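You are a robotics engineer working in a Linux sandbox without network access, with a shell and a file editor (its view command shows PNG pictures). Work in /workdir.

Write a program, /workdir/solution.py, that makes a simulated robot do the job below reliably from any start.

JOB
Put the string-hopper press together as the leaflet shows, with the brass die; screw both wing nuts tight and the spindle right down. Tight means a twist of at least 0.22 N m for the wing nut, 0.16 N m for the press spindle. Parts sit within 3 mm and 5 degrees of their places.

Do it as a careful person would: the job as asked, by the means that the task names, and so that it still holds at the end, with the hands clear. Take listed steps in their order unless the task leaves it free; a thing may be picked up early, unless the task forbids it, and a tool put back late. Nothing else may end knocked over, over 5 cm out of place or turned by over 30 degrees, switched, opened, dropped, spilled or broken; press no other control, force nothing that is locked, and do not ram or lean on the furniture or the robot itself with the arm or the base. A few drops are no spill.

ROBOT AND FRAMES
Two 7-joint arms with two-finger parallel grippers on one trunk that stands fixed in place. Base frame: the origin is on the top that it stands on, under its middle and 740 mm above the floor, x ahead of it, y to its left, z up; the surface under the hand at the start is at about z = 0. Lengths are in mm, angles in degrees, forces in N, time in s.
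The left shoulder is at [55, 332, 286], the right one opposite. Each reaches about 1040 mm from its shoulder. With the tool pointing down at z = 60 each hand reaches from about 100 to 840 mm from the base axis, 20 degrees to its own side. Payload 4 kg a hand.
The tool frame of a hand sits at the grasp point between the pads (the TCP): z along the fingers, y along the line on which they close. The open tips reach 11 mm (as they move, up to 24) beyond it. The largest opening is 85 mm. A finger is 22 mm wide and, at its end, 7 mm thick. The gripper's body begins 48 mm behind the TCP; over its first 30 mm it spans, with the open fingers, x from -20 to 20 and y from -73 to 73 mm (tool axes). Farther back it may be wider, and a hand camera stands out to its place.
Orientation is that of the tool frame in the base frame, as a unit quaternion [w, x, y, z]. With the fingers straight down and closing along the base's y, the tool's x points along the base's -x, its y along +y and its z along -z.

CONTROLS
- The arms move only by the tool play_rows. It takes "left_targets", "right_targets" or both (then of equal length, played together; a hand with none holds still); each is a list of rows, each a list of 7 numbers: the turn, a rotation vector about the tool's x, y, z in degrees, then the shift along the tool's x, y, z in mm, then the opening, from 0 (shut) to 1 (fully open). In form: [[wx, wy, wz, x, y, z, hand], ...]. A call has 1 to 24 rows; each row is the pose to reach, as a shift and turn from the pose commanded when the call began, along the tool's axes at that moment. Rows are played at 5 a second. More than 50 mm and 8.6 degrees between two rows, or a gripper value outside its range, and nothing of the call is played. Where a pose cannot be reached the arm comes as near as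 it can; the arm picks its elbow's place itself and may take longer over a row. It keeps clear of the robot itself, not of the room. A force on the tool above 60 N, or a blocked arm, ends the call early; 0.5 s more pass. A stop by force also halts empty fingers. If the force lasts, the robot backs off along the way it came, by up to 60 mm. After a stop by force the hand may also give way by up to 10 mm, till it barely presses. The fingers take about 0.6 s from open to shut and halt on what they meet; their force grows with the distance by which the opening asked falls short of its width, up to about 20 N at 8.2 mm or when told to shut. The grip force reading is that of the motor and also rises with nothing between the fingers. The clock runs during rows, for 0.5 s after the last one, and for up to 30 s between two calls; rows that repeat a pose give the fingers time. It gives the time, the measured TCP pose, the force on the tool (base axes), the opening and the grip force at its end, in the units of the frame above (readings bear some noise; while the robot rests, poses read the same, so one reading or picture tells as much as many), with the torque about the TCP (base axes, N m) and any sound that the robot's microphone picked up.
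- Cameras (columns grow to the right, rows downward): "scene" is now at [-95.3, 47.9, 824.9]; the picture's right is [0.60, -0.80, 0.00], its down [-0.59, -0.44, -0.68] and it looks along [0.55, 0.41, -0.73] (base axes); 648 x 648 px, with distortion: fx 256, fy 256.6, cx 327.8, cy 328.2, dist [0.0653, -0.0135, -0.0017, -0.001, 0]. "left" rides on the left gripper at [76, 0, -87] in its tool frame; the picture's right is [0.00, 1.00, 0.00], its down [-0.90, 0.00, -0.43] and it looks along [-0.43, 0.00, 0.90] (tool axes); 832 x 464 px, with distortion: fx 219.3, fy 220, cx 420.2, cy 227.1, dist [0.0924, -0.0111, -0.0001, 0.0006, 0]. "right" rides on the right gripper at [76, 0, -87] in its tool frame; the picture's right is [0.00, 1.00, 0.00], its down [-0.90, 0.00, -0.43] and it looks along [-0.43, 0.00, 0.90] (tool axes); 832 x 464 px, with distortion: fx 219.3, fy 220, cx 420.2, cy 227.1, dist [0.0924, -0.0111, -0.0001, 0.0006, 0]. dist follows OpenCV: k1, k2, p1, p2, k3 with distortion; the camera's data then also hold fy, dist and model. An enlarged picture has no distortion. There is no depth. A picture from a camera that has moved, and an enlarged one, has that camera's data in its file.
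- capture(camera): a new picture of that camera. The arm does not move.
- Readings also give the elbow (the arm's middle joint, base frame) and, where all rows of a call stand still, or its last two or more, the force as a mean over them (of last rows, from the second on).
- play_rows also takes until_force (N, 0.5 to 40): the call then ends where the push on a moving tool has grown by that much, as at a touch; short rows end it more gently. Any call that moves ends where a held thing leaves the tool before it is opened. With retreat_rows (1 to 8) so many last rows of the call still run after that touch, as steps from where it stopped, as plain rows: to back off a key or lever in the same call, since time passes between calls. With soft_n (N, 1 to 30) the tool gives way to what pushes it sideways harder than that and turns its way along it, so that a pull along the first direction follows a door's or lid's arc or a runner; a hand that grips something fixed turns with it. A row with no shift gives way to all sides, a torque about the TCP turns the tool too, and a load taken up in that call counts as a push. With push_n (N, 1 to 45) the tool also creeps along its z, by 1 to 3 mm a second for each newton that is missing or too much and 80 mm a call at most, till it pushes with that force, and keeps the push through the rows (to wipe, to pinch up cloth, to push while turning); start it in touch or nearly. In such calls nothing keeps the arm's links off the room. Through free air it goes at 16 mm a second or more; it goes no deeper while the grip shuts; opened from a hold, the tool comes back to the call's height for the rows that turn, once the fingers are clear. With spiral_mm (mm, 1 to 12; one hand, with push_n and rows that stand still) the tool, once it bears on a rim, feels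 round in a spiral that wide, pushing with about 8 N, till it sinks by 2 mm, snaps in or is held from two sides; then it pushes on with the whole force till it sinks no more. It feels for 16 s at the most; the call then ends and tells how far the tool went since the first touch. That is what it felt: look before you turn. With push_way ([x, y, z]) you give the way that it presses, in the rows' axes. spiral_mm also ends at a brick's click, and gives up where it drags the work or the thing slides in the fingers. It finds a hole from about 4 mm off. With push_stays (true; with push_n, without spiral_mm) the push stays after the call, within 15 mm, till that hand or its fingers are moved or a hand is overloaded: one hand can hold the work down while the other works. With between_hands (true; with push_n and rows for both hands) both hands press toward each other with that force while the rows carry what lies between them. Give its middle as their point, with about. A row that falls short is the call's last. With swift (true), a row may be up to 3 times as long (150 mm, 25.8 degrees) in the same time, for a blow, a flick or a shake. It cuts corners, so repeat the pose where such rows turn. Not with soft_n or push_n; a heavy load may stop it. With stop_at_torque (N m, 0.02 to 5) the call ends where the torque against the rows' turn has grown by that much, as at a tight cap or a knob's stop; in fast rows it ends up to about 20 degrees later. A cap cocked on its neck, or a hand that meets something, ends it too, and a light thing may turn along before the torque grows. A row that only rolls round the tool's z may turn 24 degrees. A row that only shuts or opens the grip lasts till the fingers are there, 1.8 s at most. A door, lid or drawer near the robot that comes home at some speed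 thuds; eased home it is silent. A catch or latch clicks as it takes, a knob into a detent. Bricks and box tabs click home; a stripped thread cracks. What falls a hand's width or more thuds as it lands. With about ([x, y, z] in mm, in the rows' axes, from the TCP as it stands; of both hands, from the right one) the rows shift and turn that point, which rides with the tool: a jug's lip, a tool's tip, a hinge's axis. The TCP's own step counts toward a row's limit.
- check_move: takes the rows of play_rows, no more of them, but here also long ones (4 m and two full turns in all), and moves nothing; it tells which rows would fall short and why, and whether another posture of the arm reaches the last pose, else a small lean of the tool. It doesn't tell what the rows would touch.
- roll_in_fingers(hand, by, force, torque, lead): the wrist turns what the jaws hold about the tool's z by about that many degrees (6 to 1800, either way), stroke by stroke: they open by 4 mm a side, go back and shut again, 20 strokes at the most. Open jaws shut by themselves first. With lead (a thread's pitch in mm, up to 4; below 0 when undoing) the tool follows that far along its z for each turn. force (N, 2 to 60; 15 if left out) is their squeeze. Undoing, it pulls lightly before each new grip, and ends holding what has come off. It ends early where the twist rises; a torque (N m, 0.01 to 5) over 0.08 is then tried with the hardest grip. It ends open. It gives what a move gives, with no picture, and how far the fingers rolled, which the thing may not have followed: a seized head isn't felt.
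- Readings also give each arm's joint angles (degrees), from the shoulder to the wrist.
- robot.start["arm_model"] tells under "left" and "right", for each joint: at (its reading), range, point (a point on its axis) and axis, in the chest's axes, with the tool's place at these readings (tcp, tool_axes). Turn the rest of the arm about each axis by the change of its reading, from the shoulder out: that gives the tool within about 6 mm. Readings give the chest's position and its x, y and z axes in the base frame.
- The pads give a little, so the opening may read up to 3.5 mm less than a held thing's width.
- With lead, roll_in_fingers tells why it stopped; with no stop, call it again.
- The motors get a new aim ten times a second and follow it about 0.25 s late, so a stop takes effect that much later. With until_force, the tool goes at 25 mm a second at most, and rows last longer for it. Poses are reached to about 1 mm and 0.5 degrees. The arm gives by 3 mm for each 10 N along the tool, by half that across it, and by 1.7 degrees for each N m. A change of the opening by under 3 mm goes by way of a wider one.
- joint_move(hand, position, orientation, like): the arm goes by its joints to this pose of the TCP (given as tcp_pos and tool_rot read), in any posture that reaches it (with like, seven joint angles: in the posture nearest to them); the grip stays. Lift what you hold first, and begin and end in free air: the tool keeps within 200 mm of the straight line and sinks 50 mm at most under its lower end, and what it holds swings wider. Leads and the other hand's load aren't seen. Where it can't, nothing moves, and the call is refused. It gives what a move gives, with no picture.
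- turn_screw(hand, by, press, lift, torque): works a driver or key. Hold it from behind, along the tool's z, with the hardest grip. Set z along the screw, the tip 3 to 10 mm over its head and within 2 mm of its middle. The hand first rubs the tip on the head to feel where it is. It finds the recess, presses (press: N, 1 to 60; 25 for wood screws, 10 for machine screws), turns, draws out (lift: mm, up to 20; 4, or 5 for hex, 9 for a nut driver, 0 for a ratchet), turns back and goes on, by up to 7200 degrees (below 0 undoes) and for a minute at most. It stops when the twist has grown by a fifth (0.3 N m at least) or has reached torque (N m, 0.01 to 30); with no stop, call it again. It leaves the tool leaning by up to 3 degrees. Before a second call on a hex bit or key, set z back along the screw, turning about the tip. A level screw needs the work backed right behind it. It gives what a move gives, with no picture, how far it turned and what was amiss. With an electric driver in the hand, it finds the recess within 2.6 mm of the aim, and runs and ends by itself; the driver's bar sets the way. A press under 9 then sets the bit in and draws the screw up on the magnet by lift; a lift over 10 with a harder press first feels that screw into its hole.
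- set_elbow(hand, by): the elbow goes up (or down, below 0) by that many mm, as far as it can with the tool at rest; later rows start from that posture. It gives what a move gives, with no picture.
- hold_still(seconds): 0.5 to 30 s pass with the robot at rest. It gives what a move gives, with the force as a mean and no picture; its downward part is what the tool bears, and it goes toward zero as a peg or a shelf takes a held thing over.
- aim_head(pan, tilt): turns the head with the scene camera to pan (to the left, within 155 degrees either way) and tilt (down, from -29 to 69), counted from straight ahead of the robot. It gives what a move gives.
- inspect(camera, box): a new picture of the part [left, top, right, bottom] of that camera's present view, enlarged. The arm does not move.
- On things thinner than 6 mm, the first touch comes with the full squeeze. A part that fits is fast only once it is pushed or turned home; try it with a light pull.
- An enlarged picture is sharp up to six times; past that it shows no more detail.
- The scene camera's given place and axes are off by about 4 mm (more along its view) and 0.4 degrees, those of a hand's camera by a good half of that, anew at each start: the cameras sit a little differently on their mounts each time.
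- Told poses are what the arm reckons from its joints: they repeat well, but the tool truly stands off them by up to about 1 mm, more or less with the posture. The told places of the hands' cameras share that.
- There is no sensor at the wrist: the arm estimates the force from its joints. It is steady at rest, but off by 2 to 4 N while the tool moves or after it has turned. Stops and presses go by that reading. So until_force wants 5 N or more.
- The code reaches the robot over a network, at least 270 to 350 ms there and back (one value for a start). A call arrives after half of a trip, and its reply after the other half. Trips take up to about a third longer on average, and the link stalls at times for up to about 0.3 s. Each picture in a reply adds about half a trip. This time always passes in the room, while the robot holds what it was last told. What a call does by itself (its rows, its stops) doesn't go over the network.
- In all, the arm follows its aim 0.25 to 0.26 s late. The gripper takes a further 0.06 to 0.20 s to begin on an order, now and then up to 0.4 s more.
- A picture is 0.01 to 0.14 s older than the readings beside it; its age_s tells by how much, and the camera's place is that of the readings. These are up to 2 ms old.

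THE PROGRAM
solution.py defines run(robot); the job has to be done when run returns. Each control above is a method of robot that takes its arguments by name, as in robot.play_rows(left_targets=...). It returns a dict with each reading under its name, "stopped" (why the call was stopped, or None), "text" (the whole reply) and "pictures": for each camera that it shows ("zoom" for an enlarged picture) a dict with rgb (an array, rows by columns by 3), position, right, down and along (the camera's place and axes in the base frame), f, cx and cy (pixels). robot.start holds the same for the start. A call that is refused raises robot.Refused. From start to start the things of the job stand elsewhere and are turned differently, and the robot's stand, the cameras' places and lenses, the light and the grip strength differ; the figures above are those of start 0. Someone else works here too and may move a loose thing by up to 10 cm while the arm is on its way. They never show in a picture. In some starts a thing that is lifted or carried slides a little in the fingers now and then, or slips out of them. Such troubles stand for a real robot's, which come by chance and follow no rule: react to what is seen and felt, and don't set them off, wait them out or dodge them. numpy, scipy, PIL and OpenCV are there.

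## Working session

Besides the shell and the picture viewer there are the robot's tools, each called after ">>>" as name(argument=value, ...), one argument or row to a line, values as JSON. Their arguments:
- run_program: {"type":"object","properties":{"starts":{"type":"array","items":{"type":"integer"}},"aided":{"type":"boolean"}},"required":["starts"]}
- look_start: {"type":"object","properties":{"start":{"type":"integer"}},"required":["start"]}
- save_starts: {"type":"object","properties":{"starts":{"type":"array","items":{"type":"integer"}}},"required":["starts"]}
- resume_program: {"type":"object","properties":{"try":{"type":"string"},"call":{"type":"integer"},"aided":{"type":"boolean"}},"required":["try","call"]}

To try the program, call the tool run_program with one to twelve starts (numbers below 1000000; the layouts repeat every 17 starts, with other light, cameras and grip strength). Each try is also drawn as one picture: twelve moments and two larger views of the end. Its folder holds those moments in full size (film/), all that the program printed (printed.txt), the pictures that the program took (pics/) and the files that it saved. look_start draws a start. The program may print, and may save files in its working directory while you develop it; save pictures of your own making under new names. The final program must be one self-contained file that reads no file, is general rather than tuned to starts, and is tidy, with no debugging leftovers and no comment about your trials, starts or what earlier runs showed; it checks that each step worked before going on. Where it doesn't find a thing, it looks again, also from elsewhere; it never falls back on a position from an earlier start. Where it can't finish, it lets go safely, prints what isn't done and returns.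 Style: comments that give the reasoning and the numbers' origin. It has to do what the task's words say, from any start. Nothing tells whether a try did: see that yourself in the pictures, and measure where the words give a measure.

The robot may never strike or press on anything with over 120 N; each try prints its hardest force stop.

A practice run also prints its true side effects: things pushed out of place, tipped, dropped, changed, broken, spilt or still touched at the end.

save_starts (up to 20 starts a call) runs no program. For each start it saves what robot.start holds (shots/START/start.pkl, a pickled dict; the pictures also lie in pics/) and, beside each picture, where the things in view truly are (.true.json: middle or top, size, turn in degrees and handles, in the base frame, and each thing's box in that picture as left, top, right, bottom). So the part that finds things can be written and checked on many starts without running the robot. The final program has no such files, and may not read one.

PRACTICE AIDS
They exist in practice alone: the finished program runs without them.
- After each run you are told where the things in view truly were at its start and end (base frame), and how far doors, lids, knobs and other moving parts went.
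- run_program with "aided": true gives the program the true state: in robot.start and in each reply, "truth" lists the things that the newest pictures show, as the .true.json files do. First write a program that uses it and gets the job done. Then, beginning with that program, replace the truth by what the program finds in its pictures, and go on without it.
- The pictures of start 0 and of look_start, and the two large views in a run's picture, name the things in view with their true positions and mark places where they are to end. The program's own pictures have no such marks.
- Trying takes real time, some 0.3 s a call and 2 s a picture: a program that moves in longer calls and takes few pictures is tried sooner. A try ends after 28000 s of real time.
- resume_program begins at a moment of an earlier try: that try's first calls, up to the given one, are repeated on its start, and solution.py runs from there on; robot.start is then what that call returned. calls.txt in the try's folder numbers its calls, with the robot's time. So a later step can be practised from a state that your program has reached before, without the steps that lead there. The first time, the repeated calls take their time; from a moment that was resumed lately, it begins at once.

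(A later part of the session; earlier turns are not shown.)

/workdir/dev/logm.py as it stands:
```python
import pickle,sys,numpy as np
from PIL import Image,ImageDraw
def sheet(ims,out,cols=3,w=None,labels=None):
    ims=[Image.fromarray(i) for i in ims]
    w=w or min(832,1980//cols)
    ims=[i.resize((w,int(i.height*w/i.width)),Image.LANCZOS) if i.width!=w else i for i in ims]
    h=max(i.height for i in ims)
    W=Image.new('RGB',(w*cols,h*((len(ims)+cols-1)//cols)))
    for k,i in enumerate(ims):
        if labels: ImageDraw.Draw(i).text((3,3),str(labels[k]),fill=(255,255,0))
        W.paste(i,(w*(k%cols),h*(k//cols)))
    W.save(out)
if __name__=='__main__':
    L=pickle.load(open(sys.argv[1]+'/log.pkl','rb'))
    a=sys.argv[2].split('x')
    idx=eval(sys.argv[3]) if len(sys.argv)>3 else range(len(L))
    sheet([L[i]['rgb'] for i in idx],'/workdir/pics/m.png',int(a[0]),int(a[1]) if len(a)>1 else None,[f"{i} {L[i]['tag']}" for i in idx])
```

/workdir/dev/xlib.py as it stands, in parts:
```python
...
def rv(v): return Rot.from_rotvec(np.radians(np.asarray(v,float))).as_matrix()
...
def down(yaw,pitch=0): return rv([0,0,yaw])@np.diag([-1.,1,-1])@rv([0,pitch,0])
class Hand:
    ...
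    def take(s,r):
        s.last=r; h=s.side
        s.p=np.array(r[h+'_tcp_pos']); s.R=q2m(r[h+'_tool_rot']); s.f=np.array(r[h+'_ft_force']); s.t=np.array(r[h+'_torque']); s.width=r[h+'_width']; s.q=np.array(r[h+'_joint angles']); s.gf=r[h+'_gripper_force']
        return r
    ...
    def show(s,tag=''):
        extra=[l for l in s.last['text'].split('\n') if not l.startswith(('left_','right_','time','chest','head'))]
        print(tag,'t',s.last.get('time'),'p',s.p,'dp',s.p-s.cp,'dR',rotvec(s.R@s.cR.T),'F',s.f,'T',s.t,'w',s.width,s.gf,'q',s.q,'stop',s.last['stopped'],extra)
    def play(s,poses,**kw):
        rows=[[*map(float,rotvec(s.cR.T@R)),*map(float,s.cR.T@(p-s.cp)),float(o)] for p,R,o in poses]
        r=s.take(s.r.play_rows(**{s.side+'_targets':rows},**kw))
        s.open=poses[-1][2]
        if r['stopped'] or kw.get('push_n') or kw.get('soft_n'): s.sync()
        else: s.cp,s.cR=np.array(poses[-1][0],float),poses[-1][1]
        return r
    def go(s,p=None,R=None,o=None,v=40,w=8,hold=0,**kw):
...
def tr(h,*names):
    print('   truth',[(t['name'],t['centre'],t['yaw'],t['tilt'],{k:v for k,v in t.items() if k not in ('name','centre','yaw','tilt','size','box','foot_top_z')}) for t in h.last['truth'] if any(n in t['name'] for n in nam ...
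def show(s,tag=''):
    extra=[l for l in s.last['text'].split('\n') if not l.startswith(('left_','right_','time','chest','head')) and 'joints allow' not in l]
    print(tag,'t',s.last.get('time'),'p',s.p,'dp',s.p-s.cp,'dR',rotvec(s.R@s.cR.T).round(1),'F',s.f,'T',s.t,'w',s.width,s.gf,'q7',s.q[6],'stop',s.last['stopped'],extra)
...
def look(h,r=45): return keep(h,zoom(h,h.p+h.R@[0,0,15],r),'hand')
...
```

View /workdir/pics/m.png

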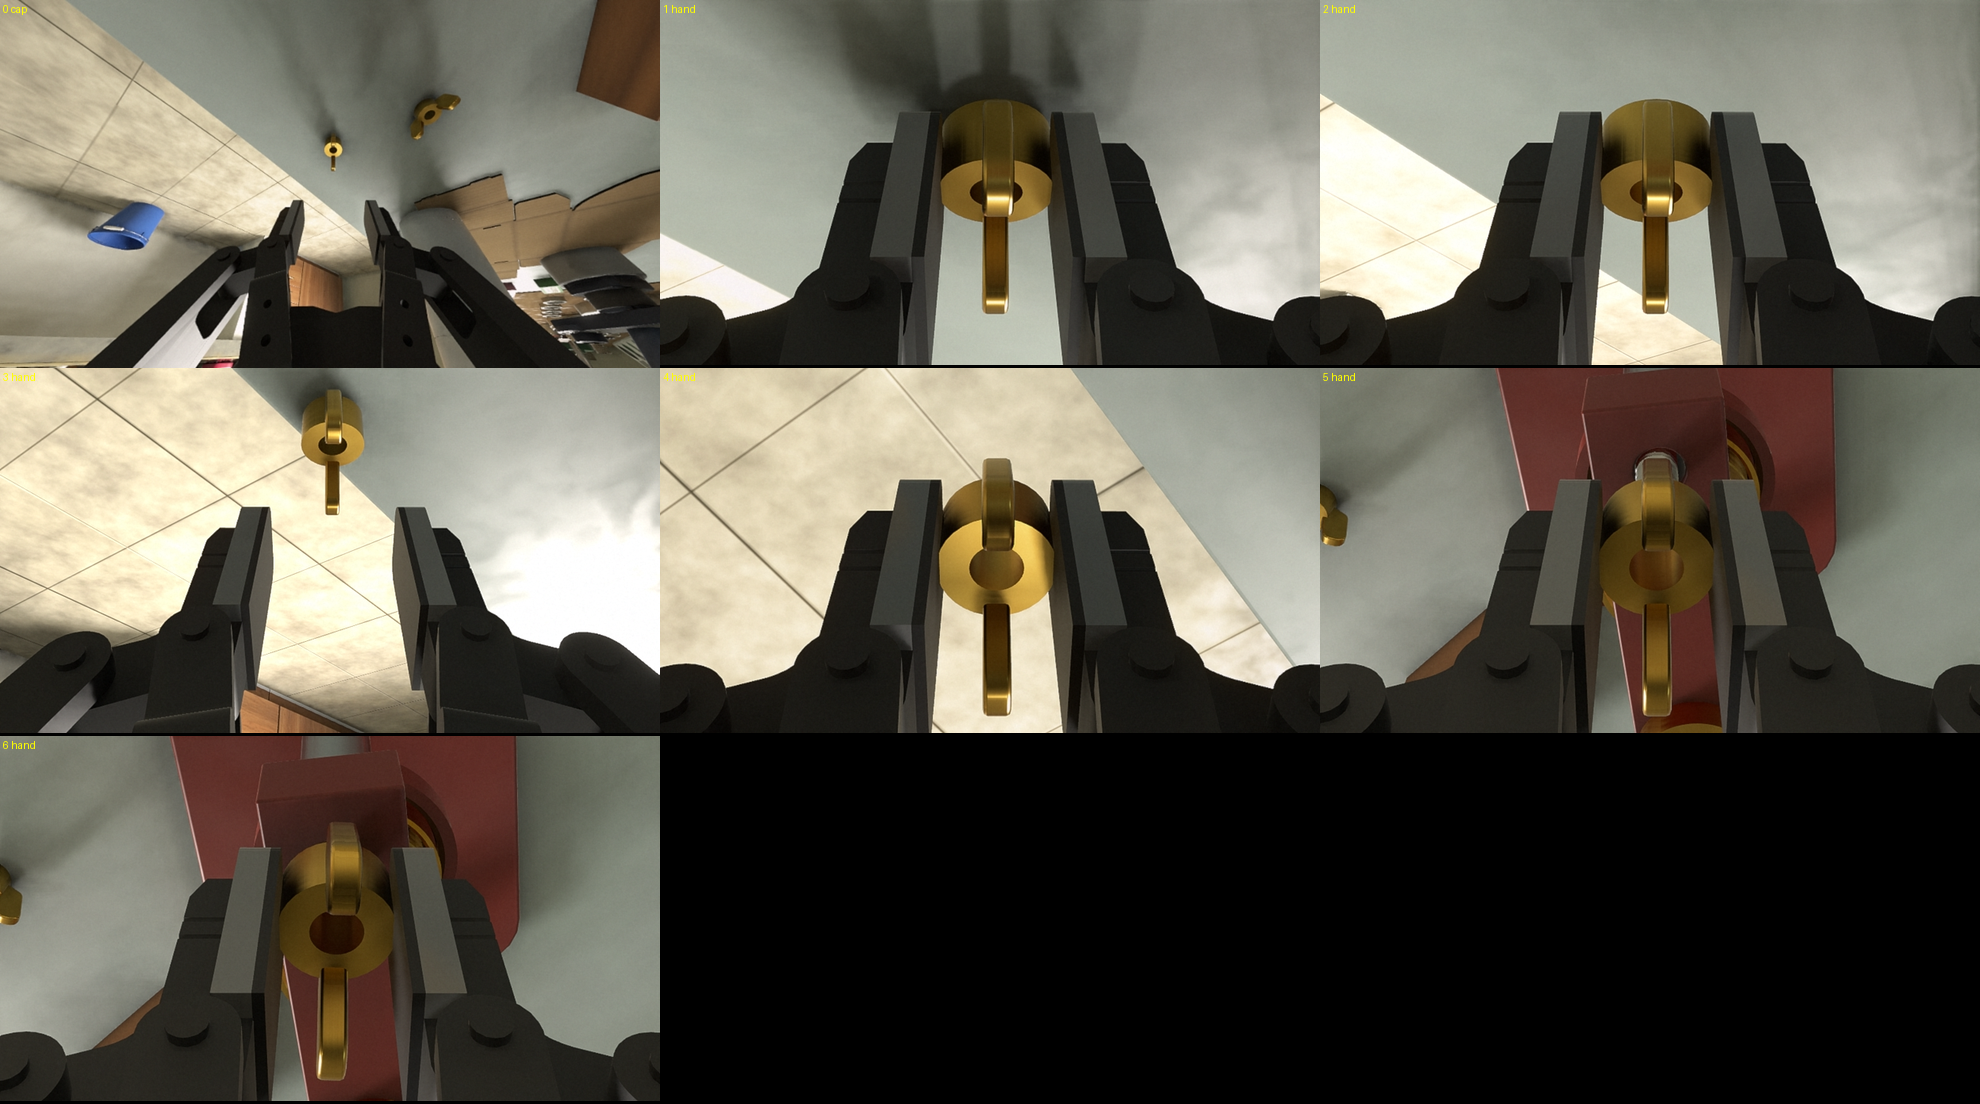

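```bash
cd /workdir/dev && cat > x7.py <<'EOF'
def run(robot):
    L=Hand(robot,'left')
    for k in range(3):
        r=L.take(robot.roll_in_fingers(hand='left',by=[90,360,720][k],lead=1.25,force=30,torque=0.3)); L.show('roll'); tr(L,'nut','stand'); look(L,30)
        if k==0: print(r['text'])
    for k in range(3):
        r=L.take(robot.roll_in_fingers(hand='left',by=1500,lead=1.25,force=30,torque=0.3)); L.show('roll'); tr(L,'nut','stand'); look(L,30)
        if 'twist' in r['text']: break
EOF
cat xlib.py x7.py > ../solution.py
```

```text
(no output)
```

>>> resume_program(
  try="011_start19",
  call=101,
  aided=true,
)

```text
start 19: the program ran to its end; ended at 460 s after 12 calls; force stops 0; side effects: none; picture: runs/012_start19/film.png
truly, at the start (base frame, mm): press stand middle [407.0, 489.0, 97.0], turned -83.0 degrees; brass die middle [438.0, 776.0, 8.0], turned 157.0 degrees; press barrel middle [509.0, 703.0, 28.0], turned 13.0 degrees; wooden piston middle [538.0, 612.0, 36.0], turned -102.0 degrees; press bridge middle [498.0, 356.0, 11.0], turned 47.0 degrees; wing nut middle [192.0, 515.0, 12.0], turned 9.0 degrees; wing nut middle [241.0, 436.0, 12.0], turned 157.0 degrees; press spindle middle [295.0, 198.0, 13.0], turned 69.0 degrees; leaflet middle [252.0, -122.0, 133.0], turned -136.0 degrees; spindle holder middle [318.0, 325.0, 26.0], turned -135.0 degrees; brown mailer tuck flap middle [166.0, 4.0, 2.0], turned to -0.0 degrees (shut 90.0, open 0.0); brown mailer left lid wing middle [184.0, 137.0, 2.0], turned to 0.0 degrees (shut 90.0, open 0.0); leaflet middle [615.0, 216.0, 133.0], turned -136.0 degrees; star die middle [626.0, 548.0, 8.0], turned 45.0 degrees; brown mailer lid middle [108.0, 62.0, 2.0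], turned to -0.0 degrees (shut 90.0, open 0.0); brown mailer left back ear middle [129.0, 206.0, 2.0], turned to 0.0 degrees (shut 90.0, open 0.0)
truly, at the end (base frame, mm): press stand middle [407.0, 489.0, 97.0], turned -83.0 degrees; brass die middle [407.0, 489.0, 74.0], turned 130.0 degrees; press barrel middle [407.0, 489.0, 97.0], turned -15.0 degrees; wooden piston middle [406.0, 489.0, 105.0], turned -130.0 degrees; press bridge middle [406.0, 490.0, 180.0], turned 96.0 degrees; wing nut middle [398.0, 560.0, 204.0], turned 149.0 degrees; wing nut middle [241.0, 436.0, 12.0], turned 157.0 degrees; press spindle middle [295.0, 198.0, 13.0], turned 69.0 degrees; star die middle [626.0, 548.0, 8.0], turned 45.0 degrees; spindle holder middle [318.0, 325.0, 26.0], turned -135.0 degrees; leaflet middle [252.0, -122.0, 133.0], turned -136.0 degrees; lotus knob middle [665.0, 714.0, 27.0], turned 45.0 degrees; leaflet middle [615.0, 216.0, 133.0], turned -136.0 degrees; brown mailer left inner wall middle [123.0, 321.0, 2.0], turned to 0.0 degrees (shut 90.0, open 0.0); oil cup middle [698.0, 785.0, 14.0], turned -150.0 degrees; oil cup middle [594.0, 903.0, 14.0], turned -125.0 degrees
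truly, parts that move: brown mailer tuck flap turns from 90 (shut) to 0 (open) degrees: -0 at the start, -0 to -0 on the way, -0 at the end; brown mailer left lid wing turns from 90 (shut) to 0 (open) degrees: 0 at the start, 0 to 0 on the way, 0 at the end; brown mailer lid turns from 90 (shut) to 0 (open) degrees: -0 at the start, -0 to -0 on the way, -0 at the end; brown mailer left back ear turns from 90 (shut) to 0 (open) degrees: 0 at the start, 0 to 0 on the way, 0 at the end; brown mailer left inner wall turns from 90 (shut) to 0 (open) degrees: 0 at the start, 0 to 0 on the way, 0 at the end; brown mailer left wall top turns from 90 (shut) to 0 (open) degrees: 0 at the start, 0 to 0 on the way, 0 at the end; brown mailer left front ear turns from 90 (shut) to 0 (open) degrees: -0 at the start, -0 to -0 on the way, -0 at the end; brown mailer left outer wall turns from 90 (shut) to 0 (open) degrees: -0 at the start, -0 to -0 on the way, -0 at the end
ot: [-0.002, 1.0, -0.003, 0.0]
left_ft_force: [-0.1, 0.9, 0.4]
left_mean force: [-0.01, 0.93, 0.4]
left_torque: [-0.1, -0.05, 0.17]
left_width: 28.9
left_gripper_force: 0.0
left_joint angles: [-34.0, 18.8, 0.5, 101.2, 0.1, 59.9, 34.6]
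left_elbow: [168.9, 409.9, 684.0]
right_tcp_pos: [419.7, -200.6, 379.8]
right_tool_rot: [-0.001, 0.0, 1.0, 0.0]
right_ft_force: [1.2, 1.0, -1.0]
right_mean force: [1.03, 1.0, -1.19]
right_torque: [-0.16, 0.16, -0.06]
right_width: 85.1
right_gripper_force: 0.2
right_joint angles: [23.8, 9.3, 5.1, 82.9, -0.8, 88.0, 161.3]
right_elbow: [125.0, -307.1, 701.2]
chest position: [-0.1, 0.2, 285.8]
chest axes: [[1.0, 0.0, 0.0], [0.0, 1.0, 0.0], [0.0, 0.0, 1.0]]
head pan, tilt: [44.3, 47.4]
fingers rolled: 90.0
strokes: 2
roll t 215.3 p [397.5 560.2 216.4] dp [ 0.  -0.1 -1.7] dR [-0.3 -0.2 90.2] F [-0.3 -1.3  1.5] T [-0.01 -0.04  0.02] w 28.9 0.0 q7 175.1 stop None ['fingers rolled: 360.0', 'strokes: 3']
   truth [('press stand', [407.0, 489.0, 97.0], -83.0, 0, {}), ('wing nut', [398.0, 560.0, 204.0], 157.0, 0, {}), ('wing nut', [241.0, 436.0, 12.0], 157.0, 0, {})]
roll t 276.2 p [397.2 560.1 214.7] dp [-0.3 -0.2 -3.4] dR [-0.7 -0.8 91.1] F [-0.6 -1.   2.8] T [ 0.13 -0.07  0.11] w 28.1 0.1 q7 175.1 stop None ['fingers rolled: 720.0', 'strokes: 5']
   truth [('press stand', [407.0, 489.0, 97.0], -83.0, 0, {}), ('wing nut', [398.0, 560.0, 204.0], 157.0, 0, {}), ('wing nut', [241.0, 436.0, 12.0], 157.0, 0, {})]
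roll t 337.7 p [397.7 560.3 211.9] dp [ 0.2  0.  -6.2] dR [-0.9 -0.3 81.4] F [-0.9  0.2  3.4] T [-0.07 -0.07 -0.01] w 27.7 0.0 q7 175.3 stop None ['fingers rolled: 730.0', 'strokes: 5']
   truth [('press stand', [407.0, 489.0, 97.0], -83.0, 0, {}), ('wing nut', [398.0, 560.0, 204.0], 148.0, 0, {}), ('wing nut', [241.0, 436.0, 12.0], 157.0, 0, {})]
roll t 398.6 p [396.7 560.5 210.8] dp [-0.8  0.2 -7.3] dR [-1.2 -0.2 81.4] F [-0.2 -0.9  3. ] T [0.21 0.09 0.01] w 27.7 0.1 q7 175.7 stop None ['fingers rolled: 720.0', 'strokes: 5']
   truth [('press stand', [407.0, 489.0, 97.0], -83.0, 0, {}), ('wing nut', [398.0, 560.0, 204.0], 148.0, 0, {}), ('wing nut', [241.0, 436.0, 12.0], 157.0, 0, {})]
roll t 459.1 p [398.1 560.4 209.2] dp [ 0.6  0.1 -8.9] dR [-1.1 -0.3 81.6] F [ 0.  -1.2  2.6] T [ 0.04 -0.04 -0.02] w 26.2 0.1 q7 175.2 stop None ['fingers rolled: 720.0', 'strokes: 5']
   truth [('press stand', [407.0, 489.0, 97.0], -83.0, 0, {}), ('wing nut', [398.0, 560.0, 204.0], 149.0, 0, {}), ('wing nut', [241.0, 436.0, 12.0], 157.0, 0, {})]
```

```bash
cd /workdir; python3 dev/logm.py runs/012_start19 3x560; head -4 runs/012_start19/printed.txt
```

```text
roll t 190.7 p [397.7 560.2 217.8] dp [ 0.2 -0.1 -0.3] dR [  0.6   0.4 -90.3] F [-0.1  0.9  0.4] T [-0.1  -0.05  0.17] w 28.9 0.0 q7 34.6 stop None ['fingers rolled: 90.0', 'strokes: 2']
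   truth [('press stand', [407.0, 489.0, 97.0], -83.0, 0, {}), ('wing nut', [398.0, 560.0, 205.0], -3.0, 0, {}), ('wing nut', [241.0, 436.0, 12.0], 157.0, 0, {})]
time: 190.7
left_tcp_pos: [397.7, 560.2, 217.8]
```

View /workdir/pics/m.png

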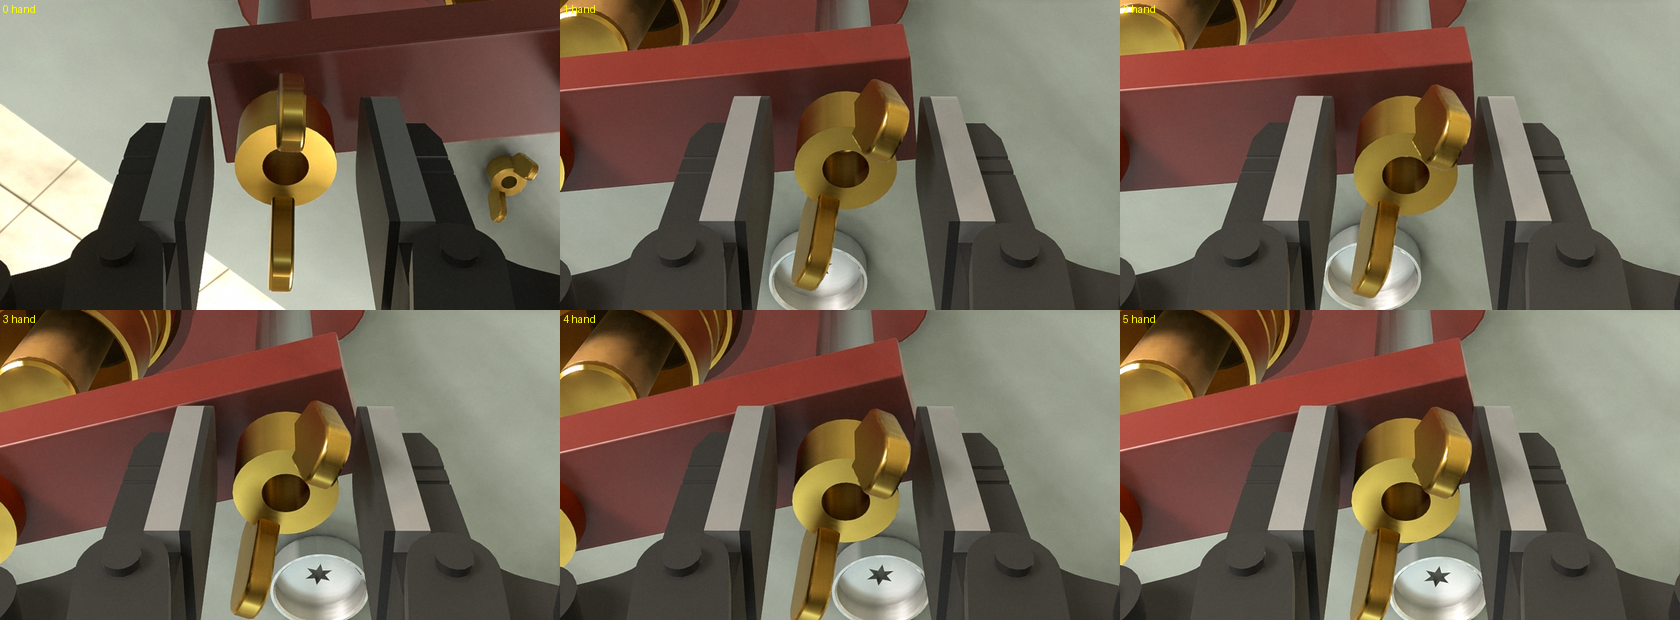

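```bash
cd /workdir/dev && cat > x8.py <<'EOF'
def nut(L): return [(t['centre'],t['yaw'],t['tilt']) for t in L.last['truth'] if ('nut' in t['name'] and t['centre'][2]>100) or 'stand' in t['name']]
def sh(L,tag): print(tag,L.last['time'],'p',L.p,'F',L.f,'T',L.t,'w',L.width,'q7',L.q[6],(L.last['stopped'] or '')[:90],nut(L),[l for l in L.last['text'].split('\n') if 'sound' in l or 'heard' in l])
def run(robot):
    L=Hand(robot,'left'); L.open=0; L.cR=down(-90); T=np.array([397.8,560.2]); z=218.; yaw=-90
    def turn(d,w=13,**kw):
        nonlocal yaw,z
        n=int(np.ceil(abs(d)/w)); dz=d/360*1.25 if L.open==0 else 0; q=L.q[6]
        r=L.play([([*T,z-dz*i/n],down(yaw-d*i/n),L.open) for i in range(1,n+1)],**kw)
        if r['stopped']: d=L.q[6]-q; dz=d/360*1.25
        yaw-=d; z-=dz; return r
    turn(200,stop_at_torque=.15); sh(L,'first')
    for k in range(16):
        L.go(o=54/85,hold=1); turn(-180); sh(L,'back'); L.go(o=0,hold=1); sh(L,'shut')
        r=turn(min(180,165-L.q[6]),stop_at_torque=.15); sh(L,'turn')
        if r['stopped']: break
    look(L,30)
    for k in range(16):
        if L.q[6]>165: L.go(o=54/85,hold=1); turn(-180); L.go(o=0,hold=1); sh(L,'shut')
        turn(3,1.5); sh(L,'step')
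        if k%4==3: look(L,30)
    L.go(o=54/85,hold=1); sh(L,'open'); look(L,30)
EOF
cat xlib.py x8.py > ../solution.py
```

```text
(no output)
```

>>> resume_program(
  try="011_start19",
  call=101,
  aided=true,
)

```text
start 19: the program crashed; ended at 191 s after 3 calls; force stops 0; side effects: none; picture: runs/013_start19/film.png
truly, at the start (base frame, mm): press stand middle [407.0, 489.0, 97.0], turned -83.0 degrees; brass die middle [438.0, 776.0, 8.0], turned 157.0 degrees; press barrel middle [509.0, 703.0, 28.0], turned 13.0 degrees; wooden piston middle [538.0, 612.0, 36.0], turned -102.0 degrees; press bridge middle [498.0, 356.0, 11.0], turned 47.0 degrees; wing nut middle [192.0, 515.0, 12.0], turned 9.0 degrees; wing nut middle [241.0, 436.0, 12.0], turned 157.0 degrees; press spindle middle [295.0, 198.0, 13.0], turned 69.0 degrees; leaflet middle [252.0, -122.0, 133.0], turned -136.0 degrees; spindle holder middle [318.0, 325.0, 26.0], turned -135.0 degrees; brown mailer tuck flap middle [166.0, 4.0, 2.0], turned to -0.0 degrees (shut 90.0, open 0.0); brown mailer left lid wing middle [184.0, 137.0, 2.0], turned to 0.0 degrees (shut 90.0, open 0.0); leaflet middle [615.0, 216.0, 133.0], turned -136.0 degrees; star die middle [626.0, 548.0, 8.0], turned 45.0 degrees; brown mailer lid middle [108.0, 62.0, 2.0], turned to -0.0 degrees (shut 90.0, open 0.0); brown mailer left back ear middle [129.0, 206.0, 2.0], turned to 0.0 degrees (shut 90.0, open 0.0)
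truly, at the end (base frame, mm): press stand middle [407.0, 489.0, 97.0], turned -83.0 degrees; brass die middle [407.0, 489.0, 74.0], turned 130.0 degrees; press barrel middle [407.0, 489.0, 97.0], turned -15.0 degrees; wooden piston middle [406.0, 488.0, 105.0], turned -130.0 degrees; press bridge middle [407.0, 489.0, 180.0], turned 96.0 degrees; wing nut middle [398.0, 560.0, 204.0], turned -76.0 degrees; wing nut middle [241.0, 436.0, 12.0], turned 157.0 degrees; press spindle middle [295.0, 198.0, 13.0], turned 69.0 degrees; star die middle [626.0, 548.0, 8.0], turned 45.0 degrees; spindle holder middle [318.0, 325.0, 26.0], turned -135.0 degrees; leaflet middle [252.0, -122.0, 133.0], turned -136.0 degrees; lotus knob middle [665.0, 714.0, 27.0], turned 45.0 degrees; oil cup middle [531.0, 839.0, 14.0], turned -160.0 degrees; leaflet middle [615.0, 216.0, 133.0], turned -136.0 degrees; brown mailer left inner wall middle [123.0, 321.0, 2.0], turned to 0.0 degrees (shut 90.0, open 0.0); oil cup middle [698.0, 785.0, 14.0], turned -150.0 degrees
truly, parts that move: brown mailer tuck flap turns from 90 (shut) to 0 (open) degrees: -0 at the start, -0 to -0 on the way, -0 at the end; brown mailer left lid wing turns from 90 (shut) to 0 (open) degrees: 0 at the start, 0 to 0 on the way, 0 at the end; brown mailer lid turns from 90 (shut) to 0 (open) degrees: -0 at the start, -0 to -0 on the way, -0 at the end; brown mailer left back ear turns from 90 (shut) to 0 (open) degrees: 0 at the start, 0 to 0 on the way, 0 at the end; brown mailer left inner wall turns from 90 (shut) to 0 (open) degrees: 0 at the start, 0 to 0 on the way, 0 at the end
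first 188.7 p [397.5 560.2 217.3] F [ 0.7 -0.6  1.2] T [0.11 0.11 0.01] w 18.6 q7 100.5 stopped in row 14 (left hand): the torque grew by the amount asked; the commanded pose is  [([407.0, 489.0, 97.0], -83.0, 0), ([398.0, 560.0, 204.0], -76.0, 0)] []
Traceback (most recent call last):
  File "solution.py", line 109, in run
    L.go(o=54/85,hold=1); turn(-180); sh(L,'back'); L.go(o=0,hold=1); sh(L,'shut')
                          ~~~~^^^^^^
  File "solution.py", line 104, in turn
    r=L.play([([*T,z-dz*i/n],down(yaw-d*i/n),L.open) for i in range(1,n+1)],**kw)
  File "solution.py", line 23, in play
    r=s.take(s.r.play_rows(**{s.side+'_targets':rows},**kw))
             ~~~~~~~~~~~~~^^^^^^^^^^^^^^^^^^^^^^^^^^^^^^^^^
Refused: row 1 steps farther than a row can; nothing moved
```

```bash
cd /workdir; cat runs/013_start19/printed.txt | sed 's/\.0,/,/g' | cut -c1-290
```

```text
first 188.7 p [397.5 560.2 217.3] F [ 0.7 -0.6  1.2] T [0.11 0.11 0.01] w 18.6 q7 100.5 stopped in row 14 (left hand): the torque grew by the amount asked; the commanded pose is  [([407, 489, 97.0], -83, 0), ([398, 560, 204.0], -76, 0)] []
Traceback (most recent call last):
  File "solution.py", line 109, in run
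    L.go(o=54/85,hold=1); turn(-180); sh(L,'back'); L.go(o=0,hold=1); sh(L,'shut')
                          ~~~~^^^^^^
  File "solution.py", line 104, in turn
    r=L.play([([*T,z-dz*i/n],down(yaw-d*i/n),L.open) for i in range(1,n+1)],**kw)
  File "solution.py", line 23, in play
    r=s.take(s.r.play_rows(**{s.side+'_targets':rows},**kw))
             ~~~~~~~~~~~~~^^^^^^^^^^^^^^^^^^^^^^^^^^^^^^^^^
Refused: row 1 steps farther than a row can; nothing moved
```

```bash
cd /workdir/dev && cat > x8.py <<'EOF'
def nut(L): return [(t['centre'],t['yaw'],t['tilt']) for t in L.last['truth'] if ('nut' in t['name'] and t['centre'][2]>100) or 'stand' in t['name']]
def sh(L,tag): print(tag,L.last['time'],'p',L.p,'F',L.f,'T',L.t,'w',L.width,'q7',L.q[6],'yaw',round(np.degrees(np.arctan2(-L.R[1,0],-L.R[0,0])),1),(L.last['stopped'] or '')[:190],nut(L),[l for l in L.last['text'].split('\n') if 'sound' in l or 'heard' in l])
def run(robot):
    L=Hand(robot,'left'); L.open=0; L.cR=down(-90); T=np.array([397.8,560.2]); z=219.; yaw=-90
    def turn(d,w=12,**kw):
        nonlocal yaw,z
        n=int(np.ceil(abs(d)/w)); dz=d/360*1.25 if L.open==0 else 0; q=L.q[6]
        r=L.play([([*T,z-dz*i/n],down(yaw-d*i/n),L.open) for i in range(1,n+1)],**kw)
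        yaw-=d; z-=dz; return r
    z=218; turn(170); sh(L,'first'); z+=1
    for k in range(16):
        L.go(o=54/85); turn(-180); sh(L,'back'); L.go(o=0); sh(L,'shut')
        r=turn(180); sh(L,'turn')
        lag=(nut(L)[1][1]-yaw+90)%180-90
        if abs(lag)>12: break
    look(L,30)
EOF
cat xlib.py x8.py > ../solution.py
```

```text
(no output)
```

>>> resume_program(
  try="011_start19",
  call=101,
  aided=true,
)

```text
start 19: the program ran to its end; ended at 316 s after 50 calls; force stops 0; side effects: press nut0 is still touched; picture: runs/014_start19/film.png
truly, at the start (base frame, mm): press stand middle [407.0, 489.0, 97.0], turned -83.0 degrees; brass die middle [438.0, 776.0, 8.0], turned 157.0 degrees; press barrel middle [509.0, 703.0, 28.0], turned 13.0 degrees; wooden piston middle [538.0, 612.0, 36.0], turned -102.0 degrees; press bridge middle [498.0, 356.0, 11.0], turned 47.0 degrees; wing nut middle [192.0, 515.0, 12.0], turned 9.0 degrees; wing nut middle [241.0, 436.0, 12.0], turned 157.0 degrees; press spindle middle [295.0, 198.0, 13.0], turned 69.0 degrees; leaflet middle [252.0, -122.0, 133.0], turned -136.0 degrees; spindle holder middle [318.0, 325.0, 26.0], turned -135.0 degrees; brown mailer tuck flap middle [166.0, 4.0, 2.0], turned to -0.0 degrees (shut 90.0, open 0.0); brown mailer left lid wing middle [184.0, 137.0, 2.0], turned to 0.0 degrees (shut 90.0, open 0.0); leaflet middle [615.0, 216.0, 133.0], turned -136.0 degrees; star die middle [626.0, 548.0, 8.0], turned 45.0 degrees; brown mailer lid middle [108.0, 62.0, 2.0], turned to -0.0 degrees (shut 90.0, open 0.0); brown mailer left back ear middle [129.0, 206.0, 2.0], turned to 0.0 degrees (shut 90.0, open 0.0)
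truly, at the end (base frame, mm): press stand middle [357.0, 496.0, 97.0], turned -126.0 degrees; brass die middle [356.0, 496.0, 74.0], turned 87.0 degrees; press barrel middle [356.0, 497.0, 97.0], turned -59.0 degrees; wooden piston middle [356.0, 496.0, 105.0], turned -173.0 degrees; press bridge middle [358.0, 497.0, 180.0], turned 53.0 degrees; wing nut middle [400.0, 554.0, 197.0], turned -32.0 degrees; wing nut middle [241.0, 436.0, 12.0], turned 157.0 degrees; press spindle middle [295.0, 198.0, 13.0], turned 69.0 degrees; spindle holder middle [318.0, 325.0, 26.0], turned -135.0 degrees; star die middle [626.0, 548.0, 8.0], turned 45.0 degrees; leaflet middle [252.0, -122.0, 133.0], turned -136.0 degrees; lotus knob middle [665.0, 714.0, 27.0], turned 45.0 degrees; oil cup middle [531.0, 839.0, 14.0], turned -160.0 degrees; leaflet middle [615.0, 216.0, 133.0], turned -136.0 degrees; brown mailer left inner wall middle [123.0, 321.0, 2.0], turned to 0.0 degrees (shut 90.0, open 0.0); oil cup middle [698.0, 785.0, 14.0], turned -150.0 degrees
truly, parts that move: brown mailer tuck flap turns from 90 (shut) to 0 (open) degrees: -0 at the start, -0 to -0 on the way, -0 at the end; brown mailer left lid wing turns from 90 (shut) to 0 (open) degrees: 0 at the start, 0 to 0 on the way, 0 at the end; brown mailer lid turns from 90 (shut) to 0 (open) degrees: -0 at the start, -0 to -0 on the way, -0 at the end; brown mailer left back ear turns from 90 (shut) to 0 (open) degrees: 0 at the start, 0 to 0 on the way, 0 at the end; brown mailer left inner wall turns from 90 (shut) to 0 (open) degrees: 0 at the start, 0 to 0 on the way, 0 at the end; brown mailer left wall top turns from 90 (shut) to 0 (open) degrees: 0 at the start, 0 to 0 on the way, 0 at the end
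 w 54.0 q7 -58.6 yaw -79.9  [([407.0, 489.0, 97.0], -83.0, 0), ([398.0, 560.0, 200.0], 95.0, 0)] []
shut 268.3 p [397.3 559.8 214.6] F [-1.1  1.1  2.1] T [-0.27 -0.02  0.07] w 18.6 q7 -58.5 yaw -80.1  [([407.0, 489.0, 97.0], -83.0, 0), ([398.0, 560.0, 200.0], 95.0, 0)] []
turn 272.1 p [397.4 560.5 213.8] F [-2.1  3.6 -0.1] T [-0.01  0.02  0.15] w 18.6 q7 107.4 yaw 99.8  [([407.0, 489.0, 97.0], -83.0, 0), ([398.0, 560.0, 199.0], -86.0, 0)] []
back 277.4 p [397.5 559.7 213.6] F [0.1 1.3 1.8] T [-0.31  0.08 -0.01] w 54.0 q7 -58.6 yaw -80.0  [([407.0, 489.0, 97.0], -83.0, 0), ([398.0, 560.0, 199.0], -86.0, 0)] []
shut 279.0 p [397.6 559.7 213.4] F [0.  1.2 1.8] T [-0.31  0.08  0.02] w 18.6 q7 -58.5 yaw -80.2  [([407.0, 489.0, 97.0], -83.0, 0), ([398.0, 560.0, 199.0], -86.0, 0)] []
turn 282.8 p [397.5 560.6 212.7] F [-0.5  3.4 -0.7] T [-0.09  0.03  0.12] w 18.6 q7 106.6 yaw 99.6  [([407.0, 489.0, 97.0], -83.0, 0), ([398.0, 560.0, 199.0], 94.0, 0)] []
back 288.1 p [398.1 558.5 213.5] F [-0.7  0.3  1. ] T [0.04 0.01 0.04] w 54.0 q7 -58.6 yaw -80.0  [([407.0, 489.0, 97.0], -83.0, 0), ([398.0, 560.0, 199.0], 94.0, 0)] []
shut 289.5 p [397.8 558.9 213.4] F [-0.9  0.1  1. ] T [0.06 0.05 0.08] w 18.6 q7 -58.5 yaw -80.0  [([407.0, 489.0, 97.0], -83.0, 0), ([398.0, 560.0, 199.0], 94.0, 0)] []
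turn 293.3 p [397.4 561.1 212.9] F [-0.4  3.9  0.5] T [-0.04  0.08  0.05] w 18.6 q7 106.3 yaw 100.0  [([407.0, 489.0, 97.0], -83.0, 0), ([398.0, 560.0, 198.0], -86.0, 0)] []
back 298.9 p [397.5 559.4 211.6] F [ 0.8 -0.6  1.5] T [0.06 0.09 0.06] w 53.6 q7 -58.2 yaw -79.8  [([407.0, 489.0, 97.0], -83.0, 0), ([398.0, 560.0, 198.0], -87.0, 0)] []
shut 300.6 p [397.6 559.6 212.3] F [ 0.6 -0.6  1.4] T [0.02 0.09 0.04] w 18.6 q7 -58.0 yaw -80.0  [([407.0, 489.0, 97.0], -83.0, 0), ([398.0, 560.0, 198.0], -87.0, 0)] []
turn 304.4 p [397.3 560.7 211.9] F [-0.3  4.2  1.8] T [-0.19  0.06 -0.01] w 18.6 q7 106.5 yaw 99.7  [([407.0, 489.0, 97.0], -83.0, 0), ([398.0, 560.0, 197.0], 93.0, 0)] []
back 309.7 p [397.3 559.6 210.9] F [0.1 1.2 2. ] T [-0.2   0.05  0.14] w 53.6 q7 -58.2 yaw -79.7  [([407.0, 489.0, 97.0], -83.0, 0), ([398.0, 560.0, 197.0], 93.0, 0)] []
shut 311.1 p [397.3 560.  212.5] F [1.  1.1 4.6] T [-0.16  0.07  0.09] w 18.6 q7 -57.9 yaw -80.0  [([407.0, 489.0, 97.0], -83.0, 0), ([398.0, 560.0, 197.0], 93.0, 0)] []
turn 314.9 p [398.  555.2 210.9] F [-1.1 -6.2  3.1] T [0.   0.16 1.31] w 28.1 q7 104.6 yaw 101.7  [([357.0, 496.0, 97.0], -126.0, 0), ([400.0, 554.0, 197.0], -32.0, 0)] []
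```

```bash
cd /workdir; cat runs/014_start19/printed.txt | sed 's/\.0,/,/g' | cut -c1-290; tail -8 runs/014_start19/calls.txt
```

```text
first 187.1 p [397.6 560.2 217.3] F [-1.6  0.6  0.6] T [ 0.25 -0.02  0.06] w 18.6 q7 107.4 yaw 99.5  [([407, 489, 97.0], -83, 0), ([398, 560, 204.0], -83, 0)] []
back 192.4 p [397.6 559.6 218.7] F [-1.2 -0.6  0.6] T [ 0.1  -0.14  0.1 ] w 54.0 q7 -59.6 yaw -79.9  [([407, 489, 97.0], -83, 0), ([398, 560, 204.0], -83, 0)] []
shut 194.0 p [397.6 559.6 218.7] F [-1.  -0.4  0.9] T [ 0.09 -0.15  0.1 ] w 18.6 q7 -59.6 yaw -79.9  [([407, 489, 97.0], -83, 0), ([398, 560, 204.0], -83, 0)] []
turn 198.1 p [397.4 560.7 218. ] F [-0.9  3.1  0.9] T [0.19 0.02 0.11] w 18.6 q7 107.3 yaw 99.7  [([407, 489, 97.0], -83, 0), ([398, 560, 204.0], 96, 0)] []
back 203.1 p [397.7 558.9 218.1] F [-0.6  0.7  2.1] T [-0.2   0.    0.03] w 54.0 q7 -59.1 yaw -80.0  [([407, 489, 97.0], -83, 0), ([398, 560, 204.0], 97, 0)] []
shut 204.6 p [397.5 559.2 217.8] F [-1.5  0.4  2.1] T [-0.13 -0.03  0.01] w 18.6 q7 -58.9 yaw -80.2  [([407, 489, 97.0], -83, 0), ([398, 560, 204.0], 97, 0)] []
turn 208.3 p [397.4 561.1 217.2] F [-3.1  4.4  1.2] T [-0.12 -0.24  0.08] w 18.6 q7 107.2 yaw 99.8  [([407, 489, 97.0], -83, 0), ([398, 560, 203.0], -83, 0)] []
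back 213.6 p [397.7 559.3 217.4] F [ 0.1 -0.6  0.8] T [0.07 0.02 0.07] w 54.0 q7 -58.9 yaw -80.0  [([407, 489, 97.0], -83, 0), ([398, 560, 203.0], -84, 0)] []
shut 215.0 p [397.6 559.5 217.3] F [-0.3 -0.6  0.6] T [ 0.02 -0.01  0.07] w 18.6 q7 -58.8 yaw -80.3  [([407, 489, 97.0], -83, 0), ([398, 560, 203.0], -84, 0)] []
turn 218.9 p [397.3 560.6 216.4] F [-1.1  5.1  1.1] T [ 0.05 -0.13  0.09] w 18.6 q7 107.9 yaw 99.5  [([407, 489, 97.0], -83, 0), ([398, 560, 202.0], 96, 0)] []
back 224.1 p [397.1 559.1 216.9] F [-0.5  0.8  2.3] T [-0.13 -0.01 -0.06] w 54.0 q7 -58.8 yaw -80.0  [([407, 489, 97.0], -83, 0), ([398, 560, 202.0], 96, 0)] []
shut 225.5 p [397.5 559.6 216.9] F [-0.2  1.   2.2] T [-0.09 -0.04 -0.05] w 18.6 q7 -58.8 yaw -80.0  [([407, 489, 97.0], -83, 0), ([398, 560, 202.0], 96, 0)] []
turn 229.4 p [397.3 560.8 216.2] F [-0.1  5.3  0. ] T [-0.23  0.13  0.14] w 18.6 q7 106.5 yaw 99.7  [([407, 489, 97.0], -83, 0), ([398, 560, 202.0], -84, 0)] []
back 235.1 p [397.6 559.2 216.2] F [0.3 1.4 1.3] T [-0.22  0.05 -0.01] w 54.0 q7 -58.2 yaw -80.0  [([407, 489, 97.0], -83, 0), ([398, 560, 202.0], -84, 0)] []
shut 236.5 p [397.4 559.3 216. ] F [0.2 1.3 0.9] T [-0.2   0.07  0.  ] w 18.6 q7 -58.1 yaw -80.2  [([407, 489, 97.0], -83, 0), ([398, 560, 202.0], -84, 0)] []
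turn 240.3 p [397.4 561.1 215.5] F [0.3 3.9 2.2] T [-0.01  0.02  0.03] w 18.6 q7 106.8 yaw 99.7  [([407, 489, 97.0], -83, 0), ([398, 560, 201.0], 96, 0)] []
back 245.6 p [397.7 559.7 215.5] F [-0.2 -0.1  1.3] T [0.04 0.04 0.06] w 54.0 q7 -58.2 yaw -79.7  [([407, 489, 97.0], -83, 0), ([398, 560, 201.0], 95, 0)] []
shut 246.9 p [397.6 559.7 215.3] F [-0.8 -0.3  1.2] T [0.08 0.08 0.1 ] w 18.6 q7 -58.1 yaw -79.9  [([407, 489, 97.0], -83, 0), ([398, 560, 201.0], 95, 0)] []
turn 250.8 p [397.4 560.6 215. ] F [-0.4  3.8  1.8] T [-0.08  0.05  0.19] w 18.6 q7 106.8 yaw 99.8  [([407, 489, 97.0], -83, 0), ([398, 560, 201.0], -85, 0)] []
back 256.0 p [397.8 559.4 215. ] F [-0.9  0.9  1. ] T [ 0.02 -0.15 -0.07] w 54.0 q7 -58.5 yaw -80.0  [([407, 489, 97.0], -83, 0), ([398, 560, 201.0], -85, 0)] []
shut 257.6 p [397.7 559.7 214.8] F [-1.4  0.9  1.1] T [ 0.02 -0.15 -0.07] w 18.6 q7 -58.4 yaw -80.2  [([407, 489, 97.0], -83, 0), ([398, 560, 201.0], -85, 0)] []
turn 261.5 p [397.4 560.9 214.5] F [0.4 4.1 1.6] T [-0.16  0.26  0.12] w 18.6 q7 107.0 yaw 99.8  [([407, 489, 97.0], -83, 0), ([398, 560, 200.0], 95, 0)] []
back 266.8 p [397.4 559.7 214.6] F [-0.8  1.2  1.6] T [-0.25 -0.11  0.09] w 54.0 q7 -58.6 yaw -79.9  [([407, 489, 97.0], -83, 0), ([398, 560, 200.0], 95, 0)] []
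shut 268.3 p [397.3 559.8 214.6] F [-1.1  1.1  2.1] T [-0.27 -0.02  0.07] w 18.6 q7 -58.5 yaw -80.1  [([407, 489, 97.0], -83, 0), ([398, 560, 200.0], 95, 0)] []
turn 272.1 p [397.4 560.5 213.8] F [-2.1  3.6 -0.1] T [-0.01  0.02  0.15] w 18.6 q7 107.4 yaw 99.8  [([407, 489, 97.0], -83, 0), ([398, 560, 199.0], -86, 0)] []
back 277.4 p [397.5 559.7 213.6] F [0.1 1.3 1.8] T [-0.31  0.08 -0.01] w 54.0 q7 -58.6 yaw -80.0  [([407, 489, 97.0], -83, 0), ([398, 560, 199.0], -86, 0)] []
shut 279.0 p [397.6 559.7 213.4] F [0.  1.2 1.8] T [-0.31  0.08  0.02] w 18.6 q7 -58.5 yaw -80.2  [([407, 489, 97.0], -83, 0), ([398, 560, 199.0], -86, 0)] []
turn 282.8 p [397.5 560.6 212.7] F [-0.5  3.4 -0.7] T [-0.09  0.03  0.12] w 18.6 q7 106.6 yaw 99.6  [([407, 489, 97.0], -83, 0), ([398, 560, 199.0], 94, 0)] []
back 288.1 p [398.1 558.5 213.5] F [-0.7  0.3  1. ] T [0.04 0.01 0.04] w 54.0 q7 -58.6 yaw -80.0  [([407, 489, 97.0], -83, 0), ([398, 560, 199.0], 94, 0)] []
shut 289.5 p [397.8 558.9 213.4] F [-0.9  0.1  1. ] T [0.06 0.05 0.08] w 18.6 q7 -58.5 yaw -80.0  [([407, 489, 97.0], -83, 0), ([398, 560, 199.0], 94, 0)] []
turn 293.3 p [397.4 561.1 212.9] F [-0.4  3.9  0.5] T [-0.04  0.08  0.05] w 18.6 q7 106.3 yaw 100.0  [([407, 489, 97.0], -83, 0), ([398, 560, 198.0], -86, 0)] []
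back 298.9 p [397.5 559.4 211.6] F [ 0.8 -0.6  1.5] T [0.06 0.09 0.06] w 53.6 q7 -58.2 yaw -79.8  [([407, 489, 97.0], -83, 0), ([398, 560, 198.0], -87, 0)] []
shut 300.6 p [397.6 559.6 212.3] F [ 0.6 -0.6  1.4] T [0.02 0.09 0.04] w 18.6 q7 -58.0 yaw -80.0  [([407, 489, 97.0], -83, 0), ([398, 560, 198.0], -87, 0)] []
turn 304.4 p [397.3 560.7 211.9] F [-0.3  4.2  1.8] T [-0.19  0.06 -0.01] w 18.6 q7 106.5 yaw 99.7  [([407, 489, 97.0], -83, 0), ([398, 560, 197.0], 93, 0)] []
back 309.7 p [397.3 559.6 210.9] F [0.1 1.2 2. ] T [-0.2   0.05  0.14] w 53.6 q7 -58.2 yaw -79.7  [([407, 489, 97.0], -83, 0), ([398, 560, 197.0], 93, 0)] []
shut 311.1 p [397.3 560.  212.5] F [1.  1.1 4.6] T [-0.16  0.07  0.09] w 18.6 q7 -57.9 yaw -80.0  [([407, 489, 97.0], -83, 0), ([398, 560, 197.0], 93, 0)] []
turn 314.9 p [398.  555.2 210.9] F [-1.1 -6.2  3.1] T [0.   0.16 1.31] w 28.1 q7 104.6 yaw 101.7  [([357, 496, 97.0], -126, 0), ([400, 554, 197.0], -32, 0)] []
144 298.9 s play_rows
145 300.6 s play_rows
146 304.4 s play_rows
147 305.9 s play_rows
148 309.7 s play_rows
149 311.1 s play_rows
150 314.9 s play_rows
151 315.3 s inspect
```

```bash
cd /workdir/dev && head -2 x8.py > x9.py && cat >> x9.py <<'EOF'
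def run(robot):
    L=Hand(robot,'left'); L.open=0; L.cR=down(-80); L.cp=np.array([397.8,560.2,211.5]); 
    def turn(d,w=12,**kw):
        n=int(np.ceil(abs(d)/w))
        return L.play([(L.cp,L.cR@rv([0,0,d*i/n]),L.open) for i in range(1,n+1)],**kw)
    L.go(L.cp+[0,0,1.5])
    for k in range(24):
        turn(6,3); sh(L,'step')
        if L.t[2]>1.1: break
    print(L.last['text'])
    turn(-3,3); sh(L,'back')
    L.go(o=54/85); sh(L,'open')
EOF
cat xlib.py x9.py > ../solution.py
```

```text
(no output)
```

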